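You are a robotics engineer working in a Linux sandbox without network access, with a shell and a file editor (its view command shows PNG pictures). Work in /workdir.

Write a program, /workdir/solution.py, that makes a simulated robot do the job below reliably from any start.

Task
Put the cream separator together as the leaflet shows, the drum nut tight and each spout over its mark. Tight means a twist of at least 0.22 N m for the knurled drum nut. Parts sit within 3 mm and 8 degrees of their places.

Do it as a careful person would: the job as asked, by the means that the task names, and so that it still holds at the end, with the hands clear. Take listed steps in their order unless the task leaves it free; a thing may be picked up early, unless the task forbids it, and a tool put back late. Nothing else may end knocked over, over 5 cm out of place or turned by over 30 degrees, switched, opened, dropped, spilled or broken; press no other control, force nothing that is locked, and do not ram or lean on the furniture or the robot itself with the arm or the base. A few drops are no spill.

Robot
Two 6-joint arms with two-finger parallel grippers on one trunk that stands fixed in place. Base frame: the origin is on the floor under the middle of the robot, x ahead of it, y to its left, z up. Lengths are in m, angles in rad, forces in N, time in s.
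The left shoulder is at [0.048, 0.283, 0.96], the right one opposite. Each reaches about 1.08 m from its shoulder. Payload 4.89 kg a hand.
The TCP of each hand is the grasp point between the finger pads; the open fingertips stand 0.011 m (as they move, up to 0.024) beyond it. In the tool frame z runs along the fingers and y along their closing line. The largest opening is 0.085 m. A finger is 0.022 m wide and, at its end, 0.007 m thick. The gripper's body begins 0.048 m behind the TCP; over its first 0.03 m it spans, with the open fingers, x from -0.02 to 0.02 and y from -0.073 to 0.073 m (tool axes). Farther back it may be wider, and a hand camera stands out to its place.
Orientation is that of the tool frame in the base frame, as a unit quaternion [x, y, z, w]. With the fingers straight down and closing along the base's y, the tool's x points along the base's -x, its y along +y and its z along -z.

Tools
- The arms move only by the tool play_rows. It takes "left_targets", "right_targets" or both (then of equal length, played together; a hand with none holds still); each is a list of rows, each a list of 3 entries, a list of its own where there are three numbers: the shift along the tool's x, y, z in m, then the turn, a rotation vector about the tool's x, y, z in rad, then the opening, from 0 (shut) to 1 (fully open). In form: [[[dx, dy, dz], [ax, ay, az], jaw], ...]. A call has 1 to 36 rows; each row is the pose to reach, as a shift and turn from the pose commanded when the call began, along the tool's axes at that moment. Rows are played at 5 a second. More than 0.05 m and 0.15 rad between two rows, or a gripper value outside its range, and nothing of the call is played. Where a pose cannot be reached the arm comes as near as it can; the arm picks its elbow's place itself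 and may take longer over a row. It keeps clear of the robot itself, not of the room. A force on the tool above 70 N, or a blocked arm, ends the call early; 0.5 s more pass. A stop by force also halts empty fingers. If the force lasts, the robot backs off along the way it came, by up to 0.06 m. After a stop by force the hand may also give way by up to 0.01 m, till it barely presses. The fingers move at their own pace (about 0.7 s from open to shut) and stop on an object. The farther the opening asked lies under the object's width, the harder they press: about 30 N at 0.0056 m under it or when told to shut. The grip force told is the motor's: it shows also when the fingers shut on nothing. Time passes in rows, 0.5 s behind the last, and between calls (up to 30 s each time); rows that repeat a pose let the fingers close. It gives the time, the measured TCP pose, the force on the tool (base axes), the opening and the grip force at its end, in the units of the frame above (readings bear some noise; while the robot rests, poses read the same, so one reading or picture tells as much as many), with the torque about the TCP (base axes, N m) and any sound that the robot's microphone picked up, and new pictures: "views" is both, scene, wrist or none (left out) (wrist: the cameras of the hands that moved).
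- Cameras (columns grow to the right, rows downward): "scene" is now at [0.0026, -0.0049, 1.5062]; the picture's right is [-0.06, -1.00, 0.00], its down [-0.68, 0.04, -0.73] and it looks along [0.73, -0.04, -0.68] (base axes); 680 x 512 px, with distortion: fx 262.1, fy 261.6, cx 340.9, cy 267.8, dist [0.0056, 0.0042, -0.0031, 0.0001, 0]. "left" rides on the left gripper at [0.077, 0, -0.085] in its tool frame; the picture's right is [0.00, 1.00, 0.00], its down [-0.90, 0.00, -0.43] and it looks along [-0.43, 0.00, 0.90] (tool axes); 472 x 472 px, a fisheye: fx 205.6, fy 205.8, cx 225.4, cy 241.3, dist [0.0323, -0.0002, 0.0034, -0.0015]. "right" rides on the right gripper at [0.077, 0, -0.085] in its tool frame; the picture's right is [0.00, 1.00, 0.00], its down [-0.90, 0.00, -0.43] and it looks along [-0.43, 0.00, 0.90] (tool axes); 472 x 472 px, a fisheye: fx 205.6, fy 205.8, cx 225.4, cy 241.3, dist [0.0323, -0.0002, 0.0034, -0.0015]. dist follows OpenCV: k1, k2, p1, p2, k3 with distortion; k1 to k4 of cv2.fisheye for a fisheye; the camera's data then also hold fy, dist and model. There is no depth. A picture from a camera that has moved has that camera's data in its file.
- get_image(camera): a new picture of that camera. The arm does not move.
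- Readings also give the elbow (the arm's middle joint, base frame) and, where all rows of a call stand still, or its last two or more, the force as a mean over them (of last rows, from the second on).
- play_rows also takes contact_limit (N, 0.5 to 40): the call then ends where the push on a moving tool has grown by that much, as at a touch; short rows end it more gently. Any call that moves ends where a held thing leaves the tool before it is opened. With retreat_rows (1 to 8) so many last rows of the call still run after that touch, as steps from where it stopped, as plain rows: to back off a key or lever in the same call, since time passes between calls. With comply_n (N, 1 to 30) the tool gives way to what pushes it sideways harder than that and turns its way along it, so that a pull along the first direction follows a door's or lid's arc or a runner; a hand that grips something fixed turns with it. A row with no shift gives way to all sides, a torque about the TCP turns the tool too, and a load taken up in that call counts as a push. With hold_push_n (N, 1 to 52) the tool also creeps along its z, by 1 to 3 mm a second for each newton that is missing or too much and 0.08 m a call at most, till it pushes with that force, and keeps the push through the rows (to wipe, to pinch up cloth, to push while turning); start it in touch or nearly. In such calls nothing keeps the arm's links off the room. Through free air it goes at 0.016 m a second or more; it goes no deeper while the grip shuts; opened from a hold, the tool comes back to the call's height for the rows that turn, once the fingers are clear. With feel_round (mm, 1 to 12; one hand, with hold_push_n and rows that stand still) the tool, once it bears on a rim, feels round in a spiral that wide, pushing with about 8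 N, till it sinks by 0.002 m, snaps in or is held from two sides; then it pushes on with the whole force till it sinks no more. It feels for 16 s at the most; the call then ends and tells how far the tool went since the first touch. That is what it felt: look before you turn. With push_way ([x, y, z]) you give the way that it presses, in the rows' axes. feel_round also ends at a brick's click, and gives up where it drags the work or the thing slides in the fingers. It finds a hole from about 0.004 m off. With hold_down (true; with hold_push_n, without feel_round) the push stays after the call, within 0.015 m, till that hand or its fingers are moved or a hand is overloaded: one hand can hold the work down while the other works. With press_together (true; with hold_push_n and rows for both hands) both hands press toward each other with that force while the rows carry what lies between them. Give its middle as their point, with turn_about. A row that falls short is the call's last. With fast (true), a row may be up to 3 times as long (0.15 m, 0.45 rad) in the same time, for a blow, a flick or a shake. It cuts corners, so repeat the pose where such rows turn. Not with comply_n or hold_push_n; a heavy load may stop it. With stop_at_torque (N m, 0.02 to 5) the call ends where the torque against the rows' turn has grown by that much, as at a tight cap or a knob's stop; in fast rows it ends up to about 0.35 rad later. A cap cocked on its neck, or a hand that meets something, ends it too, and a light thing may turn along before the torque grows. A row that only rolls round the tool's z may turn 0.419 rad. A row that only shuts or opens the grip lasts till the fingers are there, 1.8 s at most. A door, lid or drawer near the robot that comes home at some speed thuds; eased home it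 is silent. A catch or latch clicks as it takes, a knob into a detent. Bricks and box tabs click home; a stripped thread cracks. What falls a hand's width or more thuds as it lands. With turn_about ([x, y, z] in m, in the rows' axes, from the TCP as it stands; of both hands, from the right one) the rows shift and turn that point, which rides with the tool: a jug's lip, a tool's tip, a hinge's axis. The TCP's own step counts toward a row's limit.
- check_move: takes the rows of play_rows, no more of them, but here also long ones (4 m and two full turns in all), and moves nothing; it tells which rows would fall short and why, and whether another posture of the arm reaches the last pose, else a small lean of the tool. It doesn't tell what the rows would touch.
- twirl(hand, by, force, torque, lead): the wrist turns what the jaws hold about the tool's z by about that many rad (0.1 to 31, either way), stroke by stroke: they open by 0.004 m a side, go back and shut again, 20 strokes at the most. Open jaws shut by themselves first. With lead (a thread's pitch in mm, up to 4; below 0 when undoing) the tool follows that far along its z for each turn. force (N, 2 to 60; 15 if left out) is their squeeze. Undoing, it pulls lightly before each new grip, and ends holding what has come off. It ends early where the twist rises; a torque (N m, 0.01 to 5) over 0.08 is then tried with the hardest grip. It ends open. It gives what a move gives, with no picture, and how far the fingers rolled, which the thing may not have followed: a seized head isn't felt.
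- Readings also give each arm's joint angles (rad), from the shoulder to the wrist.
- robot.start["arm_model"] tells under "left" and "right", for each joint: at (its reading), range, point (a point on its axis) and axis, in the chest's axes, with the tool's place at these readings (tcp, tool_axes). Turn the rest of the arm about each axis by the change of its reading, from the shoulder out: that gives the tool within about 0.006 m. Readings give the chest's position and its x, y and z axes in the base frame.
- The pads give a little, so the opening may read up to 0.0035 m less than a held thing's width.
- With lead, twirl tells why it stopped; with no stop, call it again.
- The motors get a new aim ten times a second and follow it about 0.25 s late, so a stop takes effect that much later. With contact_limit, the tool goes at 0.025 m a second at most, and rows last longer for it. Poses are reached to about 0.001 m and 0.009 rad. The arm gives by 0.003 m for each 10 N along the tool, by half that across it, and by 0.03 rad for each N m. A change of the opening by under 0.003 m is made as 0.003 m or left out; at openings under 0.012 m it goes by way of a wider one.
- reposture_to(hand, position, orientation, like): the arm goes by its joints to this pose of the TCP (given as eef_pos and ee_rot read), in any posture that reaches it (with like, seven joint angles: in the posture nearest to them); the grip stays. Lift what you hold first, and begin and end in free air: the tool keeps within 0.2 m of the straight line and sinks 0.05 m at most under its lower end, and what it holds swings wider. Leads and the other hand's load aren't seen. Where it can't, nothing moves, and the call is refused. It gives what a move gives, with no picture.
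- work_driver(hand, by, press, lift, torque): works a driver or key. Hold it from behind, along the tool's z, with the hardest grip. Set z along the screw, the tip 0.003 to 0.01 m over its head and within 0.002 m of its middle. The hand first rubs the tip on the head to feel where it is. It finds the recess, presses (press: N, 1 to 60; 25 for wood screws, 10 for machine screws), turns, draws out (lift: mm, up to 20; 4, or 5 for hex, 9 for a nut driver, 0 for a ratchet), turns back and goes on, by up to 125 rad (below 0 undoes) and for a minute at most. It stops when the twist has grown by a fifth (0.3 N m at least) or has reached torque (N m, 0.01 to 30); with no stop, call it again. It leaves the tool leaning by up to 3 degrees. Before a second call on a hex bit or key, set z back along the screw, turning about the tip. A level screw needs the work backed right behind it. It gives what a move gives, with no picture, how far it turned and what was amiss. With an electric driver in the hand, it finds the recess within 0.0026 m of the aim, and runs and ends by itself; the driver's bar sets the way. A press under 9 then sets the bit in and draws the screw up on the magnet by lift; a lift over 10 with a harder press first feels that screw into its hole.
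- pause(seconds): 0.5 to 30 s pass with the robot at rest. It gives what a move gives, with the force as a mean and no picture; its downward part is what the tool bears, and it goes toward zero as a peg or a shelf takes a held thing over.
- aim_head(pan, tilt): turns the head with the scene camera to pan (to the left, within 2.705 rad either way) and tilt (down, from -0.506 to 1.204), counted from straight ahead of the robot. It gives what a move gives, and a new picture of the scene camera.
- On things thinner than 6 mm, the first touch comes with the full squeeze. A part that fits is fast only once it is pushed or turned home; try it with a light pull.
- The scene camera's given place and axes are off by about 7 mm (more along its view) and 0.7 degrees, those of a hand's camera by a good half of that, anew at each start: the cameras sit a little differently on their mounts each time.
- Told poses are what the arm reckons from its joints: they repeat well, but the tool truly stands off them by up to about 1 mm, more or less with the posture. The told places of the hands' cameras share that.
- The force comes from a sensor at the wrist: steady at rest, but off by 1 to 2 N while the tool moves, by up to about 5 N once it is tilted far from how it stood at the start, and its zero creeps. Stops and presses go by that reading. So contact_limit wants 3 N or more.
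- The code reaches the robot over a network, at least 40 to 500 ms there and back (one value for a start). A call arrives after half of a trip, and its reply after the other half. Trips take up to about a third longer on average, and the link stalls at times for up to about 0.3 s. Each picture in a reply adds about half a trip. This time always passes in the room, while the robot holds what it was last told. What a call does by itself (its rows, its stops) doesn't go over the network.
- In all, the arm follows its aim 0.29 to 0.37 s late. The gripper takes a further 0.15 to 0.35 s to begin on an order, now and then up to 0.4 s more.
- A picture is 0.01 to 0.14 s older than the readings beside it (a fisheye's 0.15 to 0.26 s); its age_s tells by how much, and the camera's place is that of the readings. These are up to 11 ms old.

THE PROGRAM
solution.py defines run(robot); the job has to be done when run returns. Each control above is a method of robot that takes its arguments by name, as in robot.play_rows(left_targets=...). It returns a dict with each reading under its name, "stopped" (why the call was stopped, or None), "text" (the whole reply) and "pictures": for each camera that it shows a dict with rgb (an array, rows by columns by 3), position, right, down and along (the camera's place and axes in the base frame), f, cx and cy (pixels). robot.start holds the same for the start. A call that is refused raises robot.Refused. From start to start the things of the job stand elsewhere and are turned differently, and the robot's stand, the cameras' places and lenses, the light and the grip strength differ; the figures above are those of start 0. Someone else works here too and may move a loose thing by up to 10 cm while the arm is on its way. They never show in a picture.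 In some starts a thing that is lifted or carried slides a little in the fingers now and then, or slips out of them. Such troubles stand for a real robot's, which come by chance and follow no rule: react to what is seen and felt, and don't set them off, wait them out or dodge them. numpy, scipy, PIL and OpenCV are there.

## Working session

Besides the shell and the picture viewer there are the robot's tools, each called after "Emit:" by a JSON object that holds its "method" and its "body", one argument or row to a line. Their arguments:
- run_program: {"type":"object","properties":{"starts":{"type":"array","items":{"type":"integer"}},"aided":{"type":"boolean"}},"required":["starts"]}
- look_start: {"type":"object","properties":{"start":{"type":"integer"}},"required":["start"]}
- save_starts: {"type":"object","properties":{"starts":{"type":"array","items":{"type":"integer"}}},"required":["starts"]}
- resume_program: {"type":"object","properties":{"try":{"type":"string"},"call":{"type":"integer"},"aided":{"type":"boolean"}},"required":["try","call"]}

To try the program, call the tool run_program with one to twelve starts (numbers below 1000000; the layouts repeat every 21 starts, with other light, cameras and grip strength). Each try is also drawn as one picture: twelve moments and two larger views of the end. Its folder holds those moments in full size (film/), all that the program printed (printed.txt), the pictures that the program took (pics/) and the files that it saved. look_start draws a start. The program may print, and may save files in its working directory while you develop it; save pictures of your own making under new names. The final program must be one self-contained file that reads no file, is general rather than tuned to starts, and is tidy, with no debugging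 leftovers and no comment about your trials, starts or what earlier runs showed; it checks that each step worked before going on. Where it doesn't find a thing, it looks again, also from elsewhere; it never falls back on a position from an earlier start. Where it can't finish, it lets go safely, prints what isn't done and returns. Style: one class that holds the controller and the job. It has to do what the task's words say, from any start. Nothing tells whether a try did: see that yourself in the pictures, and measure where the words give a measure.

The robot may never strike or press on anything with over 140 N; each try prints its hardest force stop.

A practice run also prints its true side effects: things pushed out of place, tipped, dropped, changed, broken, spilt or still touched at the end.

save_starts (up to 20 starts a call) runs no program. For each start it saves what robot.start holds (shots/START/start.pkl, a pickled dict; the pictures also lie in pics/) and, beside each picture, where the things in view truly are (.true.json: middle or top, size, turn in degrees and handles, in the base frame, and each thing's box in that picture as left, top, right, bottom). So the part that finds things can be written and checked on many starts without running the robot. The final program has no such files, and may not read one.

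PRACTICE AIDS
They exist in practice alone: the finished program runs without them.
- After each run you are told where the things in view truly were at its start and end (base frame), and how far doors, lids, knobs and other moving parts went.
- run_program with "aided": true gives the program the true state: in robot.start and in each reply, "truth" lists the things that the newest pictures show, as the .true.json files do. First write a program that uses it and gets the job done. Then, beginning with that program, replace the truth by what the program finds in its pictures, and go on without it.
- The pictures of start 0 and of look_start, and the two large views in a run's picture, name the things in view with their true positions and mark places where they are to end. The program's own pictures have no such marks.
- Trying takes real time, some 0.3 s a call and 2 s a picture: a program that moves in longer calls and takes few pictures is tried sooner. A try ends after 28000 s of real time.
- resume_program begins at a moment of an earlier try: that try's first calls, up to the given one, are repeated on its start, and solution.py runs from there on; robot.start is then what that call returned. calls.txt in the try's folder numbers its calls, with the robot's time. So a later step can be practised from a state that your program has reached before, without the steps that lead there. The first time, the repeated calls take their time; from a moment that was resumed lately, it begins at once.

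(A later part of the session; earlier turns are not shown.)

```bash
cd /workdir; cat src/c_funcs.py
```

```text
class StepFailed(Exception):
    """A step cannot be done or did not come out as it should."""


def pose_of(position=(0, 0, 0), yaw=0.0, pitch=0.0, roll=0.0):
    pose = np.eye(4)
    pose[:3, :3] = Rotation.from_euler("ZYX", [yaw, pitch, roll]).as_matrix()
    pose[:3, 3] = position
    return pose


def nudge(change):
    """The pose for a shift and a rotation vector, or a stack of poses for a stack of them."""
    change = np.asarray(change, float)
    poses = shifted(np.eye(4), change[..., :3])
    turns = Rotation.from_rotvec(change[..., 3:6].reshape(-1, 3)).as_matrix()
    poses[..., :3, :3] = turns.reshape(change.shape[:-1] + (3, 3))
    return poses


def change_between(start, end):
    """Shift and rotation vector from one pose to another, along the first one's axes."""
    step = np.linalg.inv(start) @ end
    return np.r_[step[:3, 3], Rotation.from_matrix(step[:3, :3]).as_rotvec()]


def shifted(pose, shift):
    """Poses moved along the base's axes; either argument may be a stack."""
    addition = np.zeros(np.shape(shift)[:-1] + (4, 4))
    addition[..., :3, 3] = shift
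    return pose + addition


def transform(poses, points):
    return points @ np.swapaxes(poses[..., :3, :3], -1, -2) + poses[..., None, :3, 3]


def unit(vectors):
    return vectors / (np.linalg.norm(vectors, axis=-1, keepdims=True) + 1e-12)


def some(rows, count):
    """That many rows, evenly picked."""
    return rows[np.linspace(0, len(rows) - 1, count).astype(int)]


def wrap(angle):
    return (angle + np.pi) % (2 * np.pi) - np.pi


def yaw_of(pose):
    return np.arctan2(pose[1, 0], pose[0, 0])


def tilt_of(pose):
    return np.arccos(np.clip(pose[2, 2], -1, 1))


PADS = pose_of(0.012 * UP)
FLIP = np.diag([-1.0, 1.0, -1.0, 1.0])
CAMERA_MOUNT = pose_of(CAMERA_PLACE, pitch=-CAMERA_PITCH) @ pose_of(yaw=np.pi / 2)


def tool_pose(position, yaw=0.0, lean=0.0):
    """Fingers down, leaning toward the heading yaw; the camera is behind them."""
    return pose_of(position, yaw, -lean) @ FLIP


def fingertip(opening):
    """How far the fingertips stand beyond the TCP."""
    return 0.0243 - 0.05715 * (1 - np.sqrt(1 - (opening / 0.1143 - 0.096) ** 2))


def ring(radius, height, count):
    """Points round a circle, with their outward and their tangent directions."""
    angle = (np.arange(count) + 0.5) * 2 * np.pi / count
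    outward = np.column_stack([np.cos(angle), np.sin(angle), 0 * angle])
    return radius * outward + height * UP, outward, np.cross(UP, outward)


def sight_table(outline, points):
    """For each point, whether the part's own body lets it be seen, by elevation and azimuth."""
    solid = np.zeros((480, 400), np.uint8)
    cv2.fillPoly(solid, [np.round(outline * 4000 + (0, 8)).astype(np.int32)], 1)
    solid = cv2.erode(np.hstack([solid[:, ::-1], solid]), np.ones((3, 3), np.uint8))[:, 400:]
    elevation, azimuth = np.meshgrid((np.arange(18) + 0.5) * np.pi / 18 - np.pi / 2,
                                     (np.arange(32) + 0.5) * np.pi / 16 - np.pi, indexing="ij")
    rays = np.stack([np.cos(elevation) * np.cos(azimuth), np.cos(elevation) * np.sin(azimuth),
                     np.sin(elevation)], -1).astype(np.float32)
    hidden = np.zeros((len(points), 18, 32), bool)
    size = np.hypot(2 * outline[:, 0].max(), outline[:, 1].max())
    for distance in np.r_[np.arange(1.5, 12, 1.5) * MM, np.arange(12 * MM, size, 2.5 * MM)]:
        at = (points.astype(np.float32)[:, None, None] + np.float32(distance) * rays) * 4000
        hidden |= solid[np.clip(at[..., 2] + 8.5, 0, 479).astype(int),
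                        np.clip(np.hypot(at[..., 0], at[..., 1]) + 0.5, 0, 399).astype(int)] > 0
    return ~hidden


def resting_tilts(outline):
    """The tilts at which a part rests on the table, each with the tilt up to which it falls back."""
    section = np.zeros((480, 400), np.uint8)
    cv2.fillPoly(section, [np.round(outline * 4000).astype(np.int32)], 1)
    middle = np.average(np.arange(480), weights=section @ np.arange(400)) / 4000
    tilts = np.radians(np.arange(0, 180.1, 0.5))
    height = (np.outer(np.sin(tilts), outline[:, 0])
              - np.outer(np.cos(tilts), outline[:, 1] - middle)).max(1)
    turns = np.diff(np.sign(np.r_[-1, np.diff(height), 1]))
    return list(zip(tilts[turns > 0], np.r_[tilts[turns < 0], np.pi]))


def build_model(name):
    """Edge samples, colour samples and a cloud of surface points of a part, in its own frame.

    An edge sample with a normal lies on a smooth wall and shows only where that is seen edge-on.
    """
    outline = np.array(OUTLINES[name], float) * MM
    edges, faces, cloud = [], [], []
    for before, start, end in zip(np.roll(outline, 1, 0), outline, np.roll(outline, -1, 0)):
        length = np.linalg.norm(end - start)
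        along = (end - start) / length
        if start[0] > 0 and along @ unit(start - before) < 0.9:
            points, _, tangent = ring(*start, int(np.clip(start[0] * 1200, 20, 48)))
            edges.append(np.hstack([points, tangent, 0 * points]))
        if max(start[0], end[0]) == 0:
            continue
        count = int(np.ceil(length / 0.005))
        for share in np.arange(count) / count:
            radius, height = start + share * (end - start)
            cloud.append(ring(radius, height, int(radius * 1300) + 1)[0])
        count = int(length / 0.008)
        for share in (np.arange(count) + 0.5) / max(count, 1):
            radius, height = start + share * (end - start)
            points, outward, _ = ring(radius, height, 18)
            normal = -along[1] * outward + along[0] * UP
            if along[1] < -0.5:
                edges.append(np.hstack([points, along[0] * outward + along[1] * UP, normal]))
            points, outward, _ = ring(radius, height, 8)
            faces.append(np.hstack([points, -along[1] * outward + along[0] * UP]))
    if "spout" in name:
        ends = np.array(CHANNEL) * MM
        for share in np.linspace(0.08, 0.96, 12):
            x, top, bottom = ends[0] + share * (ends[1] - ends[0])
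            faces.append([[x, 0, bottom + 2 * MM, *UP]])
            for y in np.array([-1, 1]) * CHANNEL_HALF_WIDTH * MM:
                edges.append([[x, y, top, 1, 0, 0, 0, 0, 0]])
                cloud.append([[x, y, top], [x, y, bottom]])
    edges, faces, cloud = np.vstack(edges), np.vstack(faces), np.vstack(cloud)
    return SimpleNamespace(name=name, edges=edges, faces=faces, cloud=cloud,
                           edge_sight=sight_table(outline, edges[:, :3]),
                           face_sight=sight_table(outline, faces[:, :3]),
                           radius=outline[:, 0].max(), height=outline[:, 1].max(),
                           rests=resting_tilts(outline))


def altered(original, **changes):
    return SimpleNamespace(**{**vars(original), **changes})


def reduced(model, edges, faces):
    """The model with only the chosen edge and colour samples."""
    return altered(model, edges=model.edges[edges], edge_sight=model.edge_sight[edges],
                   faces=model.faces[faces], face_sight=model.face_sight[faces])


def ring_and_channel(model):
    """A model split into its round body and what stands out from that."""
    edges, faces = (np.hypot(*samples[:, :2].T) > model.radius + 2 * MM
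                    for samples in (model.edges, model.faces))
    return reduced(model, ~edges, ~faces), reduced(model, edges, faces)


def laid_down(model, poses):
    """The poses moved to where the part lies on the table with its middle over the origin."""
    poses = shifted(poses, -(poses @ (0, 0, model.height / 2, 1))[..., :3])
    return shifted(poses, (TABLE - transform(poses, model.cloud)[..., 2].min(-1))[..., None] * UP)


def project(view, points):
    """Pixels of points in the base frame, and their distances from the camera."""
    local = (points - view.camera[:3, 3]) @ view.camera[:3, :3]
    flat = np.hypot(local[..., 0], local[..., 1]) + 1e-9
    if view.fisheye:
        angle = np.arctan2(flat, local[..., 2])
        radial = angle * np.polyval(np.r_[view.dist[::-1], 1], angle ** 2)
    else:
        slope = flat / np.maximum(local[..., 2], 1e-3)
        radial = slope * np.polyval([view.dist[1], view.dist[0], 1], slope ** 2)
    pixels = local[..., :2] * (radial / flat)[..., None] * view.focal + view.centre
    return pixels, np.hypot(flat, local[..., 2])


def sample(image, pixels, method=cv2.INTER_LINEAR):
    """The image's values at pixels given in an array of any shape."""
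    flat = pixels.reshape(-1, 2).astype(np.float32)
    grid = np.zeros((len(flat) // 1024 + 1, 1024, 2), np.float32)
    grid.reshape(-1, 2)[:len(flat)] = flat
    values = cv2.remap(image, grid, None, method).reshape((-1,) + image.shape[2:])
    return values[:len(flat)].reshape(pixels.shape[:-1] + image.shape[2:])


def hand_depth(view, opening):
    """For each pixel of a hand's camera, how far it sees before the hand or the lens rim ends it."""
    rows, columns = np.mgrid[:view.rgb.shape[0], :view.rgb.shape[1]]
    flat = (np.dstack([columns, rows]) - view.centre) / view.focal
    radial = np.linalg.norm(flat, axis=2, keepdims=True) + 1e-9
    angle = radial / (1 + view.dist[0] * radial ** 2)
    mount = np.linalg.inv(view.tool) @ view.camera
    rays = np.dstack([flat / radial * np.sin(angle), np.cos(angle)]) @ mount[:3, :3].T
    inverse = (1 / (rays + 1e-9)).astype(np.float32)
    half, tip = opening / 2, fingertip(opening)
    boxes = [((-0.04, -0.075, -0.12), (0.04, 0.075, -0.058))]
    for side in (-1, 1):
        for width, inner, outer, top, bottom in (
                (0.0125, half - 0.0015, half + 0.009, tip - 0.04, tip + 0.0015),
                (0.01, half, half + 0.016, tip - 0.04, tip - 0.005),
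                (0.017, half - 0.003, half + 0.035, tip - 0.06, tip - 0.035),
                (0.021, min(half, half / 2 + 0.002), 0.075, -0.07, tip - 0.048)):
            low, high = sorted((side * inner, side * outer))
            boxes.append(((-width, low, top), (width, high, bottom)))
    depth = np.where(radial[..., 0] < 1.11, 9, 0).astype(np.float32)
    for corners in boxes:
        first, second = ((corner - mount[:3, 3]).astype(np.float32) * inverse for corner in corners)
        enter, leave = np.minimum(first, second).max(2), np.maximum(first, second).min(2)
        depth = np.where((enter < leave) & (enter > 0), np.minimum(depth, enter), depth)
    return depth


def tint(rgb, table):
    """Colours against the table's, as log ratios: lightness, red-green, yellow-blue."""
    red, green, blue = np.moveaxis(np.log((rgb + 8) / (table + 8)), -1, 0)
    return np.stack([(red + green + blue) / 3, red - green, (red + green) / 2 - blue], -1)


def make_view(picture, tool=None, mount=None, opening=0.0, table=None):
    """A picture with its camera's pose, its edge directions and its colours against the table.

    table is the table's colour in an earlier picture of the same camera.
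    """
    view = SimpleNamespace(
        rgb=picture["rgb"].astype(np.float32), tool=tool, fisheye=picture["model"] == "fisheye",
        dist=np.array(picture["dist"]), focal=np.array([picture["f"], picture["fy"]]),
        centre=np.array([picture["cx"], picture["cy"]]), camera=np.eye(4))
    if tool is None:
        view.camera[:3] = np.column_stack(
            [picture[key] for key in ("right", "down", "along", "position")])
        view.depth = np.full(view.rgb.shape[:2], 9, np.float32)
    else:
        view.camera = tool @ mount
        view.depth = hand_depth(view, opening)
    smooth = cv2.GaussianBlur(view.rgb, (0, 0), 0.7)
    spots = np.mgrid[0.62:1.05:0.015, -0.5:0.5:0.015, TABLE:TABLE + 1].reshape(3, -1).T
    pixels, distance = project(view, spots)
    colours = sample(smooth, pixels)[sample(view.depth, pixels, cv2.INTER_NEAREST) > distance]
    if table is not None:
        alike = (np.abs(tint(colours, table)) < (0.4, 0.07, 0.07)).all(1)
        colours = np.vstack([colours[alike], np.tile(table, (60, 1))])
    view.table = np.median(colours, 0)
    view.colour = tint(smooth, view.table)
    view.tone = np.sqrt((smooth + 4) / (view.table.mean() + 4))
    across, down = (cv2.Sobel(view.tone, cv2.CV_32F, *order) / 8 for order in ((1, 0), (0, 1)))
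    doubled = np.dstack([(across ** 2 - down ** 2).sum(2), (2 * across * down).sum(2)])
    view.edges = doubled / (np.linalg.norm(doubled, axis=2, keepdims=True) + 0.035 ** 2)
    return view


def in_sight(view, poses, samples, sight):
    """Pixels of a model's samples, whether they can be seen, and the cosine to their normals."""
    pixels, distance = project(view, transform(poses, samples[:, :3]))
    eye = ((view.camera[:3, 3] - poses[..., :3, 3])[..., None, :] @ poses[..., :3, :3])
    ray = unit(eye - samples[:, :3])
    elevation = np.minimum((np.arcsin(ray[..., 2]) / np.pi + 0.5) * 18, 17).astype(int)
    azimuth = ((np.arctan2(ray[..., 1], ray[..., 0]) / np.pi + 1) * 16).astype(int) % 32
    own = sight[np.arange(len(samples)), elevation, azimuth]
    free = sample(view.depth, pixels, cv2.INTER_NEAREST) > distance
    return pixels, own, free, (ray * samples[:, -3:]).sum(-1)


def visible_edges(view, model, poses):
    """Pixels and directions of the edge samples, which face the camera and which are unhidden."""
    pixels, own, free, facing = in_sight(view, poses, model.edges, model.edge_sight)
    ahead, _ = project(view, transform(poses, model.edges[:, :3] + MM * model.edges[:, 3:6]))
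    own = own & (np.abs(facing) < 0.18)
    return pixels, unit(ahead - pixels), own, own & free


def colour_match(name, colours):
    mean, spread = np.array(COLOURS[name])
    return np.exp(-0.5 * (((colours - mean) / spread) ** 2).sum(-1) / 3)


def edge_match(edges, pixels, direction):
    """Near 1 where a picture has an edge in that direction, near -1 where it has one across it."""
    found = sample(edges, pixels)
    x, y = direction[..., 0], direction[..., 1]
    return found[..., 0] * (y * y - x * x) - found[..., 1] * 2 * x * y


def edge_evidence(view, model, poses):
    """How well a picture shows a part's edges at each pose (up to 1), and their share in view."""
    pixels, direction, own, seen = visible_edges(view, model, poses)
    edges = (edge_match(view.edges, pixels, direction) * seen).sum(-1) / (seen.sum(-1) + 3)
    return edges, seen.sum(-1) / (own.sum(-1) + 1)


def evidence(view, model, poses):
    """How well a picture shows a part's edges and colour at each of the poses (0 to 1)."""
    edges, share = edge_evidence(view, model, poses)
    pixels, facing, free, cosine = in_sight(view, poses, model.faces, model.face_sight)
    weight = facing * free * np.maximum(cosine, 0)
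    colour = (colour_match(model.name, sample(view.colour, pixels)) * weight).sum(-1)
    return np.maximum(edges, 0) * colour / (weight.sum(-1) + 0.1) * np.minimum(share / 0.6, 1)


def nearest_edges(view, model, pose, reach):
    """For the part's edge samples: indices, the picture's nearest edges, their normals, weights."""
    pixels, direction, _, seen = visible_edges(view, model, pose)
< truncated lines 319-431 >
..."The direction from the housing's axis to a spout's label, and how well the label shows."""
    angles = np.radians(np.arange(0, 360, 0.5))
    outward = np.column_stack([np.cos(angles), np.sin(angles), 0 * angles])
    wall = transform(housing, LABEL_RADIUS * outward + np.arange(0.076, 0.098, 0.002)[:, None, None] * UP)
    total, weights = 0, 1e-3
    for view in views:
        pixels, distance = project(view, wall)
        facing = (unit(view.camera[:3, 3] - wall) * outward).sum(-1)
        weight = np.maximum(facing - 0.15, 0) * (sample(view.depth, pixels, cv2.INTER_NEAREST) > distance)
        _, red, yellow = np.moveaxis(sample(view.colour, pixels), -1, 0)
        label = (red < 0.55) & ((yellow > 0.5) == (name == "cream spout"))
        total, weights = total + (label * weight).sum(0), weights + weight.sum(0)
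    off = np.abs(wrap(angles - angles[:, None])) / LABEL_HALF_ANGLE
    inside, beside = off < 1, (off >= 1) & (off < 1.4)
    score = (inside / inside.sum(1) - beside / beside.sum(1)) @ (total / weights)
    return angles[score.argmax()], score.max()


def find_leaflet(view):
    """Points on an upright wall over the leaflet's foot, where paper follows on bare table."""
    spots = np.moveaxis(np.mgrid[0.9:1.4:0.005, -0.6:0.6:0.005, TABLE:TABLE + 1][..., 0], 0, -1)
    colours = sample(view.colour, project(view, spots)[0])
    paper = ((colours[..., 0] > 0.05) & (colours[..., 1] > 0.1)).astype(np.float32)
    width = int(LEAFLET_WIDTH / 0.005)
    pattern = np.full((24, width + 16), -2, np.float32)
    pattern[8:, 8:-8] = 1
    score = cv2.matchTemplate(paper, pattern, cv2.TM_CCORR)
    row, column = np.unravel_index(score.argmax(), score.shape)
    wall = np.mgrid[-0.015:0, -0.015:LEAFLET_WIDTH + 0.02:0.01, 0:LEAFLET_HEIGHT:0.01]
    return spots[row + 8, column + 8] + wall.reshape(3, -1).T


def table_spots(step=0.004):
    """A grid of points at the table's height, as far as the arms can reach."""
    return np.moveaxis(np.mgrid[0.45:1.25:step, -0.85:0.85:step, TABLE:TABLE + 1][..., 0], 0, -1)


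def find_table(view):
    """The corners of the table's top, as far as the arms can reach."""
    spots = table_spots()
    bare = (np.abs(sample(view.colour, project(view, spots)[0])) < (0.5, 0.06, 0.06)).all(-1)
    bare = cv2.morphologyEx(bare.astype(np.uint8), cv2.MORPH_OPEN, np.ones((7, 7)))
    _, patches = cv2.connectedComponents(bare)
    sizes = np.bincount(patches[bare > 0])
    return ConvexHull(spots[sizes[patches] > 0.1 * sizes.max(), :2]).equations


def inset(table, points):
    """How far inside the table's edge the points lie."""
    return -(points[..., :2] @ table[:, :2].T + table[:, 2]).max(-1)


def relief_of(points):
    """A map of how high above the table these surface points reach."""
    relief = np.zeros((700, 500), np.float32)
    columns, rows = np.round((points[:, :2] + (0, 1.05)) / 0.003).astype(int).T
    np.maximum.at(relief, (rows.clip(0, 699), columns.clip(0, 499)), points[:, 2] - TABLE)
    return cv2.morphologyEx(relief, cv2.MORPH_CLOSE, np.ones((3, 3)))


def height_over(relief, points):
    ground = sample(relief, (points[..., :2] + (0, 1.05)) / 0.003, cv2.INTER_NEAREST)
    return points[..., 2] - TABLE - ground


def hidden_by(view, points):
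    """The view with all that lies behind these surface points marked as out of sight."""
    pixels, distance = project(view, points)
    depth = np.full_like(view.depth, 9)
    columns, rows = np.round(pixels).astype(int).clip(0, len(depth) - 1).T
    np.minimum.at(depth, (rows, columns), distance + 0.008)
    depth = cv2.morphologyEx(depth, cv2.MORPH_OPEN, np.ones((7, 7)))
    return altered(view, depth=np.minimum(view.depth, depth))


def without_edges_of(view, things):
    """The view with the edges that belong to these things, pairs of model and pose, left out."""
    free = np.ones(view.depth.shape, np.uint8)
    for model, pose in things:
        pixels, direction, _, seen = visible_edges(view, model, pose)
        edges = model.edges[seen & (edge_match(view.edges, pixels, direction) > 0.4)]
        ends = edges[:, None, :3] + np.array([[-0.003], [0.003]]) * edges[:, None, 3:6]
        pixels = project(view, transform(pose, ends))[0]
        cv2.polylines(free, list(np.round(pixels * 8).astype(np.int32)), False, 0, 2, shift=3)
    return altered(view, depth=view.depth * free, edges=view.edges * free[..., None])


def presence(views, name, points):
    """How well the pictures agree that there is the part's colour, not the table's, at the points."""
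    total, count = 0, 0.3
    for view in views:
        pixels, distance = project(view, points)
        colours = sample(view.colour, pixels)
        seen = sample(view.depth, pixels, cv2.INTER_NEAREST) > distance
        foreign = 1 - np.exp(-0.5 * ((colours[..., 1:] / 0.06) ** 2).sum(-1))
        total, count = total + colour_match(name, colours) * foreign * seen, count + seen
    return total / count


def likelihood_map(views, model, spots, ground):
    """For a grid of spots, how likely the part is to lie there, on the table or on the ground given."""
    likely = np.max([presence(views, model.name, spots + (base + height)[..., None] * UP)
                     for base in (ground, 0 * ground) for height in (0.006, 0.015, 0.03)
                     if height < max(model.height, 0.016)], 0)
    return cv2.GaussianBlur(likely, (0, 0), 0.4 * model.radius / 0.004)


def refine(views, model, pose):
    """The exact pose of a part that rests near the given pose."""
    views = [view for view in views if edge_evidence(view, model, pose)[1] > 0.2]
    pivot = (pose @ (0, 0, model.height / 2, 1))[:3]
    has_heading = "spout" in model.name or abs(pose[2, 2]) < 0.99

    def moved(change):
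        return shifted(turned(pose, change[2:], pivot)[0], (*change[:2], 0))

    if not views:
        return pose
    return moved(fit_edges(lambda change: [(view, model, moved(change)) for view in views],
                           (0.004, 0.004, 0.1 if has_heading else 1e-6)))


def search(views, model, spots):
    """The best pose for a part that stands upright at any of the spots, and its evidence."""
    above = altered(views[0], camera=pose_of((0.01, 0, 3), roll=np.pi))
    _, seen, _, facing = in_sight(above, np.eye(4), model.faces, model.face_sight)
    faces = some(model.faces[seen * facing >= 0.4 * (seen * facing).max(), :3], 10)
    edges = some(model.edges[visible_edges(above, model, np.eye(4))[2]], 30)
    rough, best = [blurred(view) for view in views], np.zeros(len(spots))
    for view in rough:
        pixels, distance = project(view, spots[:, None] + faces)
        free = sample(view.depth, pixels, cv2.INTER_NEAREST) > distance
        colour = colour_match(model.name, sample(view.colour, pixels)) * free
        colour = colour.sum(1) / np.maximum(free.sum(1), 6)
        keep = np.flatnonzero(colour > 0.25)
        pixels, ahead = (project(view, spots[keep, None] + edges[:, :3] + step * edges[:, 3:6])[0]
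                         for step in (0, MM))
        agree = edge_match(view.edges, pixels, unit(ahead - pixels)).mean(1)
        best[keep] = np.maximum(best[keep], colour[keep] * agree)
    poses, found = shifted(np.eye(4), spots[np.argsort(-best)[:400]]), []
    for pose in poses[np.argsort(-scores_of(rough, model, poses))[:2]]:
        pose, _ = best_pose(views, model, poses_round(pose, 0.003, MM))
        pose = refine(views, model, aim_channel(views, model, pose))
        found.append((pose, support(views, model, pose)))
    return max(found, key=lambda entry: entry[1])


def agreement(views, model, poses):
    """The evidence that all the pictures but the worst one give for each pose."""
    return np.concatenate([
        np.sort([evidence(view, model, batch) for view in views], axis=0)[1:].mean(0)
        for batch in np.array_split(poses, len(poses) // 1000 + 1)])


def scattered(views, model, centre, relief, random, count=30000):
    """Random poses near centre, where the part's colour shows: at rest, or dropped on what is there."""
    spots = table_spots()
    weights = likelihood_map(views, model, spots, -height_over(relief, spots)) ** 3 + 1e-9
    weights *= np.hypot(*np.moveaxis(spots - centre, -1, 0)[:2]) < 0.18
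    places = random.choice(spots.reshape(-1, 3), count, p=weights.ravel() / weights.sum())
    resting = random.random(count) < 0.4
    tilts = np.where(resting, random.choice(np.array(model.rests)[:, 0], count),
                     np.pi * random.random(count) ** 1.5)
    poses = shifted(np.eye(4), places + random.normal(size=(count, 3)) * (0.002, 0.002, 0))
    poses[:, :3, :3] = Rotation.from_euler(
        "ZY", np.column_stack([random.uniform(0, 2 * np.pi, count), tilts])).as_matrix()
    poses = shifted(poses, -poses[:, :3, 2] * model.height / 2)
    points = transform(poses, some(model.edges, 100)[:, :3])
    heights = np.where(resting[:, None], points[..., 2] - TABLE, height_over(relief, points))
    return shifted(poses, -heights.min(1)[:, None] * UP)


def fit_freely(views, model, pose):
    """The pose near the given one, shifted and tilted any way, that fits the pictures best."""
    change = fit_edges(lambda values: [(view, model, pose @ nudge(values)) for view in views],
                       (0.003, 0.003, 0.003, 0.06, 0.06, 0.03))
    return pose @ nudge(change)


def plausibility(model, poses, relief, tolerance):
    """Near 1 for poses in which the part rests on the table, a little less where it lies on things."""
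    points = transform(poses, some(model.edges, 100)[:, :3])
    tilts = np.arccos(poses[:, 2, 2].clip(-1, 1))
    off_rest = np.abs(tilts[:, None] - np.array(model.rests)[:, 0]).min(1) * 0.04
    resting = np.hypot(points[..., 2].min(1) - TABLE, off_rest)
    sunk = height_over(cv2.erode(relief, np.ones((3, 3))), points).min(1).clip(max=0)
    near = cv2.dilate(relief, np.ones((3, 3)))
    gap = height_over(np.where(near > 0, near, np.float32(-1)), points).min(1).clip(min=0)
    return np.maximum(1 / (1 + (resting / tolerance) ** 4) * (0.8 + 0.2 * (sunk > -tolerance)),
                      0.85 / (1 + (np.hypot(sunk, gap) / tolerance) ** 4))


def fittest(poses, scores, count):
    """That many of the best poses, some of them from each range of tilts."""
    ranges = np.digitize(poses[:, 2, 2], (-0.7, 0.2, 0.9))
    leads = [scores[ranges == index].max(initial=0) for index in range(4)]
    order = np.argsort(-scores)
    places = np.zeros(len(order))
    for index, lead in enumerate(leads):
        places[order[ranges[order] == index]] = np.arange((ranges == index).sum()) / (lead + 1e-3) ** 2
    return poses[np.argsort(places, kind="stable")[:count]]


def locate(views, model, centre, relief, guesses, random):
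    """Poses for a part that lies near centre in any way at all, with the evidence for each.

    Many random poses climb toward better evidence in ever sharper pictures; the poorer drop out.
    """
    body, _ = ring_and_channel(model)
    coarse = reduced(body, *(random.permutation(len(samples))[:count]
                             for samples, count in ((body.edges, 110), (body.faces, 30))))

    def rate(poses, step):
        rough = [blurred(view, 3 * step) for view in views]
        return agreement(rough, coarse, poses) * plausibility(body, poses, relief, 0.003 + 0.005 * step)

    poses = scattered(views, body, centre, relief, random)
    scores, middle = rate(poses, 1), pose_of(model.height / 2 * UP)
    for count, step in ((300, 1), (150, 0.8), (80, 0.6), (40, 0.45), (24, 0.3), (16, 0.2)):
        steps = random.normal(size=(count, 40, 6)) * step * (0.004, 0.004, 0.004, 0.15, 0.15, 0)
        steps[:, 0] = 0
        poses = fittest(poses, scores, count)[:, None] @ middle @ nudge(steps) @ np.linalg.inv(middle)
        scores = rate(poses.reshape(-1, 4, 4), step).reshape(count, -1)
        poses, scores = poses[np.arange(count), scores.argmax(1)], scores.max(1)
    poses = [*fittest(poses, scores, 8), *(group[agreement(views, body, group).argmax()] for group in guesses)]
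    poses = np.array([fit_freely(views, model, aim_channel(views, model, pose)) for pose in poses])
    likely = plausibility(model, poses, relief, 0.004)
    likely[8:] = 1
    return poses, agreement(views, model, poses) * likely


def side_view(housing, yaw):
    """The tool's pose from which its camera looks along the heading yaw at the housing's wall."""
    tool = tool_pose(housing[:3, 3] + 0.1 * UP, yaw, 0.4)
    camera = tool @ CAMERA_MOUNT
    return shifted(tool, tool[:3, 3] - camera[:3, 3] - 0.26 * camera[:3, 2])


def blurred(view, width=1.2):
    """The view with its edges smeared out, for searches in coarse steps."""
    return altered(view, edges=(1 + 0.4 * width) * cv2.GaussianBlur(view.edges, (0, 0), width))


def as_seen(view, model, pose):
    """The model with only the edges that this picture shows, each laid exactly on the picture's."""
    index, pixels, normal, weight = nearest_edges(view, model, pose, 1.5)
    model = reduced(model, index, slice(None))
    points, eye = model.edges[:, :3], (np.linalg.inv(pose) @ view.camera)[:3, 3]
    across = MM * unit(np.cross(points - eye, model.edges[:, 3:6]))
    here, beside = (project(view, transform(pose, points + step * across))[0] for step in (0, 1))
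    points += across * (((pixels - here) * normal).sum(1) / ((beside - here) * normal).sum(1))[:, None]
    return reduced(model, weight > 0.4, slice(None))


def fit_pose(view, model, pose, frame, spread):
    """The pose near the given one that fits the picture best, and the evidence of its edges.

    spread tells how far it may shift and turn along the axes of frame.
    """
    local = np.linalg.inv(frame) @ pose
    change = fit_edges(lambda values: [(view, model, frame @ nudge(values) @ local)], spread)
    pose = frame @ nudge(change) @ local
    return pose, edge_evidence(view, model, pose)[0]


def fit_slides(view, model, pose, pads, spread):
    """Fits for a held part that may have slid or swung far between the pads."""
    slides = nudge([spread * (x / 2, 0, z / 2, 0, 0.8 * pitch, 0)
                    for x, z, pitch in product(range(-5, 6), range(-3, 9), range(-8, 9))])
    poses, rough = pads @ slides @ np.linalg.inv(pads) @ pose, blurred(view)
    scores = np.concatenate([edge_evidence(rough, model, batch)[0]
                             for batch in np.array_split(poses, 8)])
    return [fit_pose(view, model, start, pads, spread) for start in poses[np.argsort(-scores)[:8]]]


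def levelled(model, pose):
    """The same pose with the part's y level where its shape allows, and stood up if it nearly stands."""
    if model.name == "drum nut" and pose[2, 2] < 0:
        pose = pose @ pose_of(model.height * UP, pitch=np.pi)
    if tilt_of(pose) < 0.12 and abs(pose[2, 3] - TABLE) < 0.005:
        return pose_of((*pose[:2, 3], TABLE), yaw_of(pose))
    if "spout" in model.name:
        return pose
    return pose_of(pose[:3, 3], np.arctan2(pose[1, 2], pose[0, 2]), tilt_of(pose))
```

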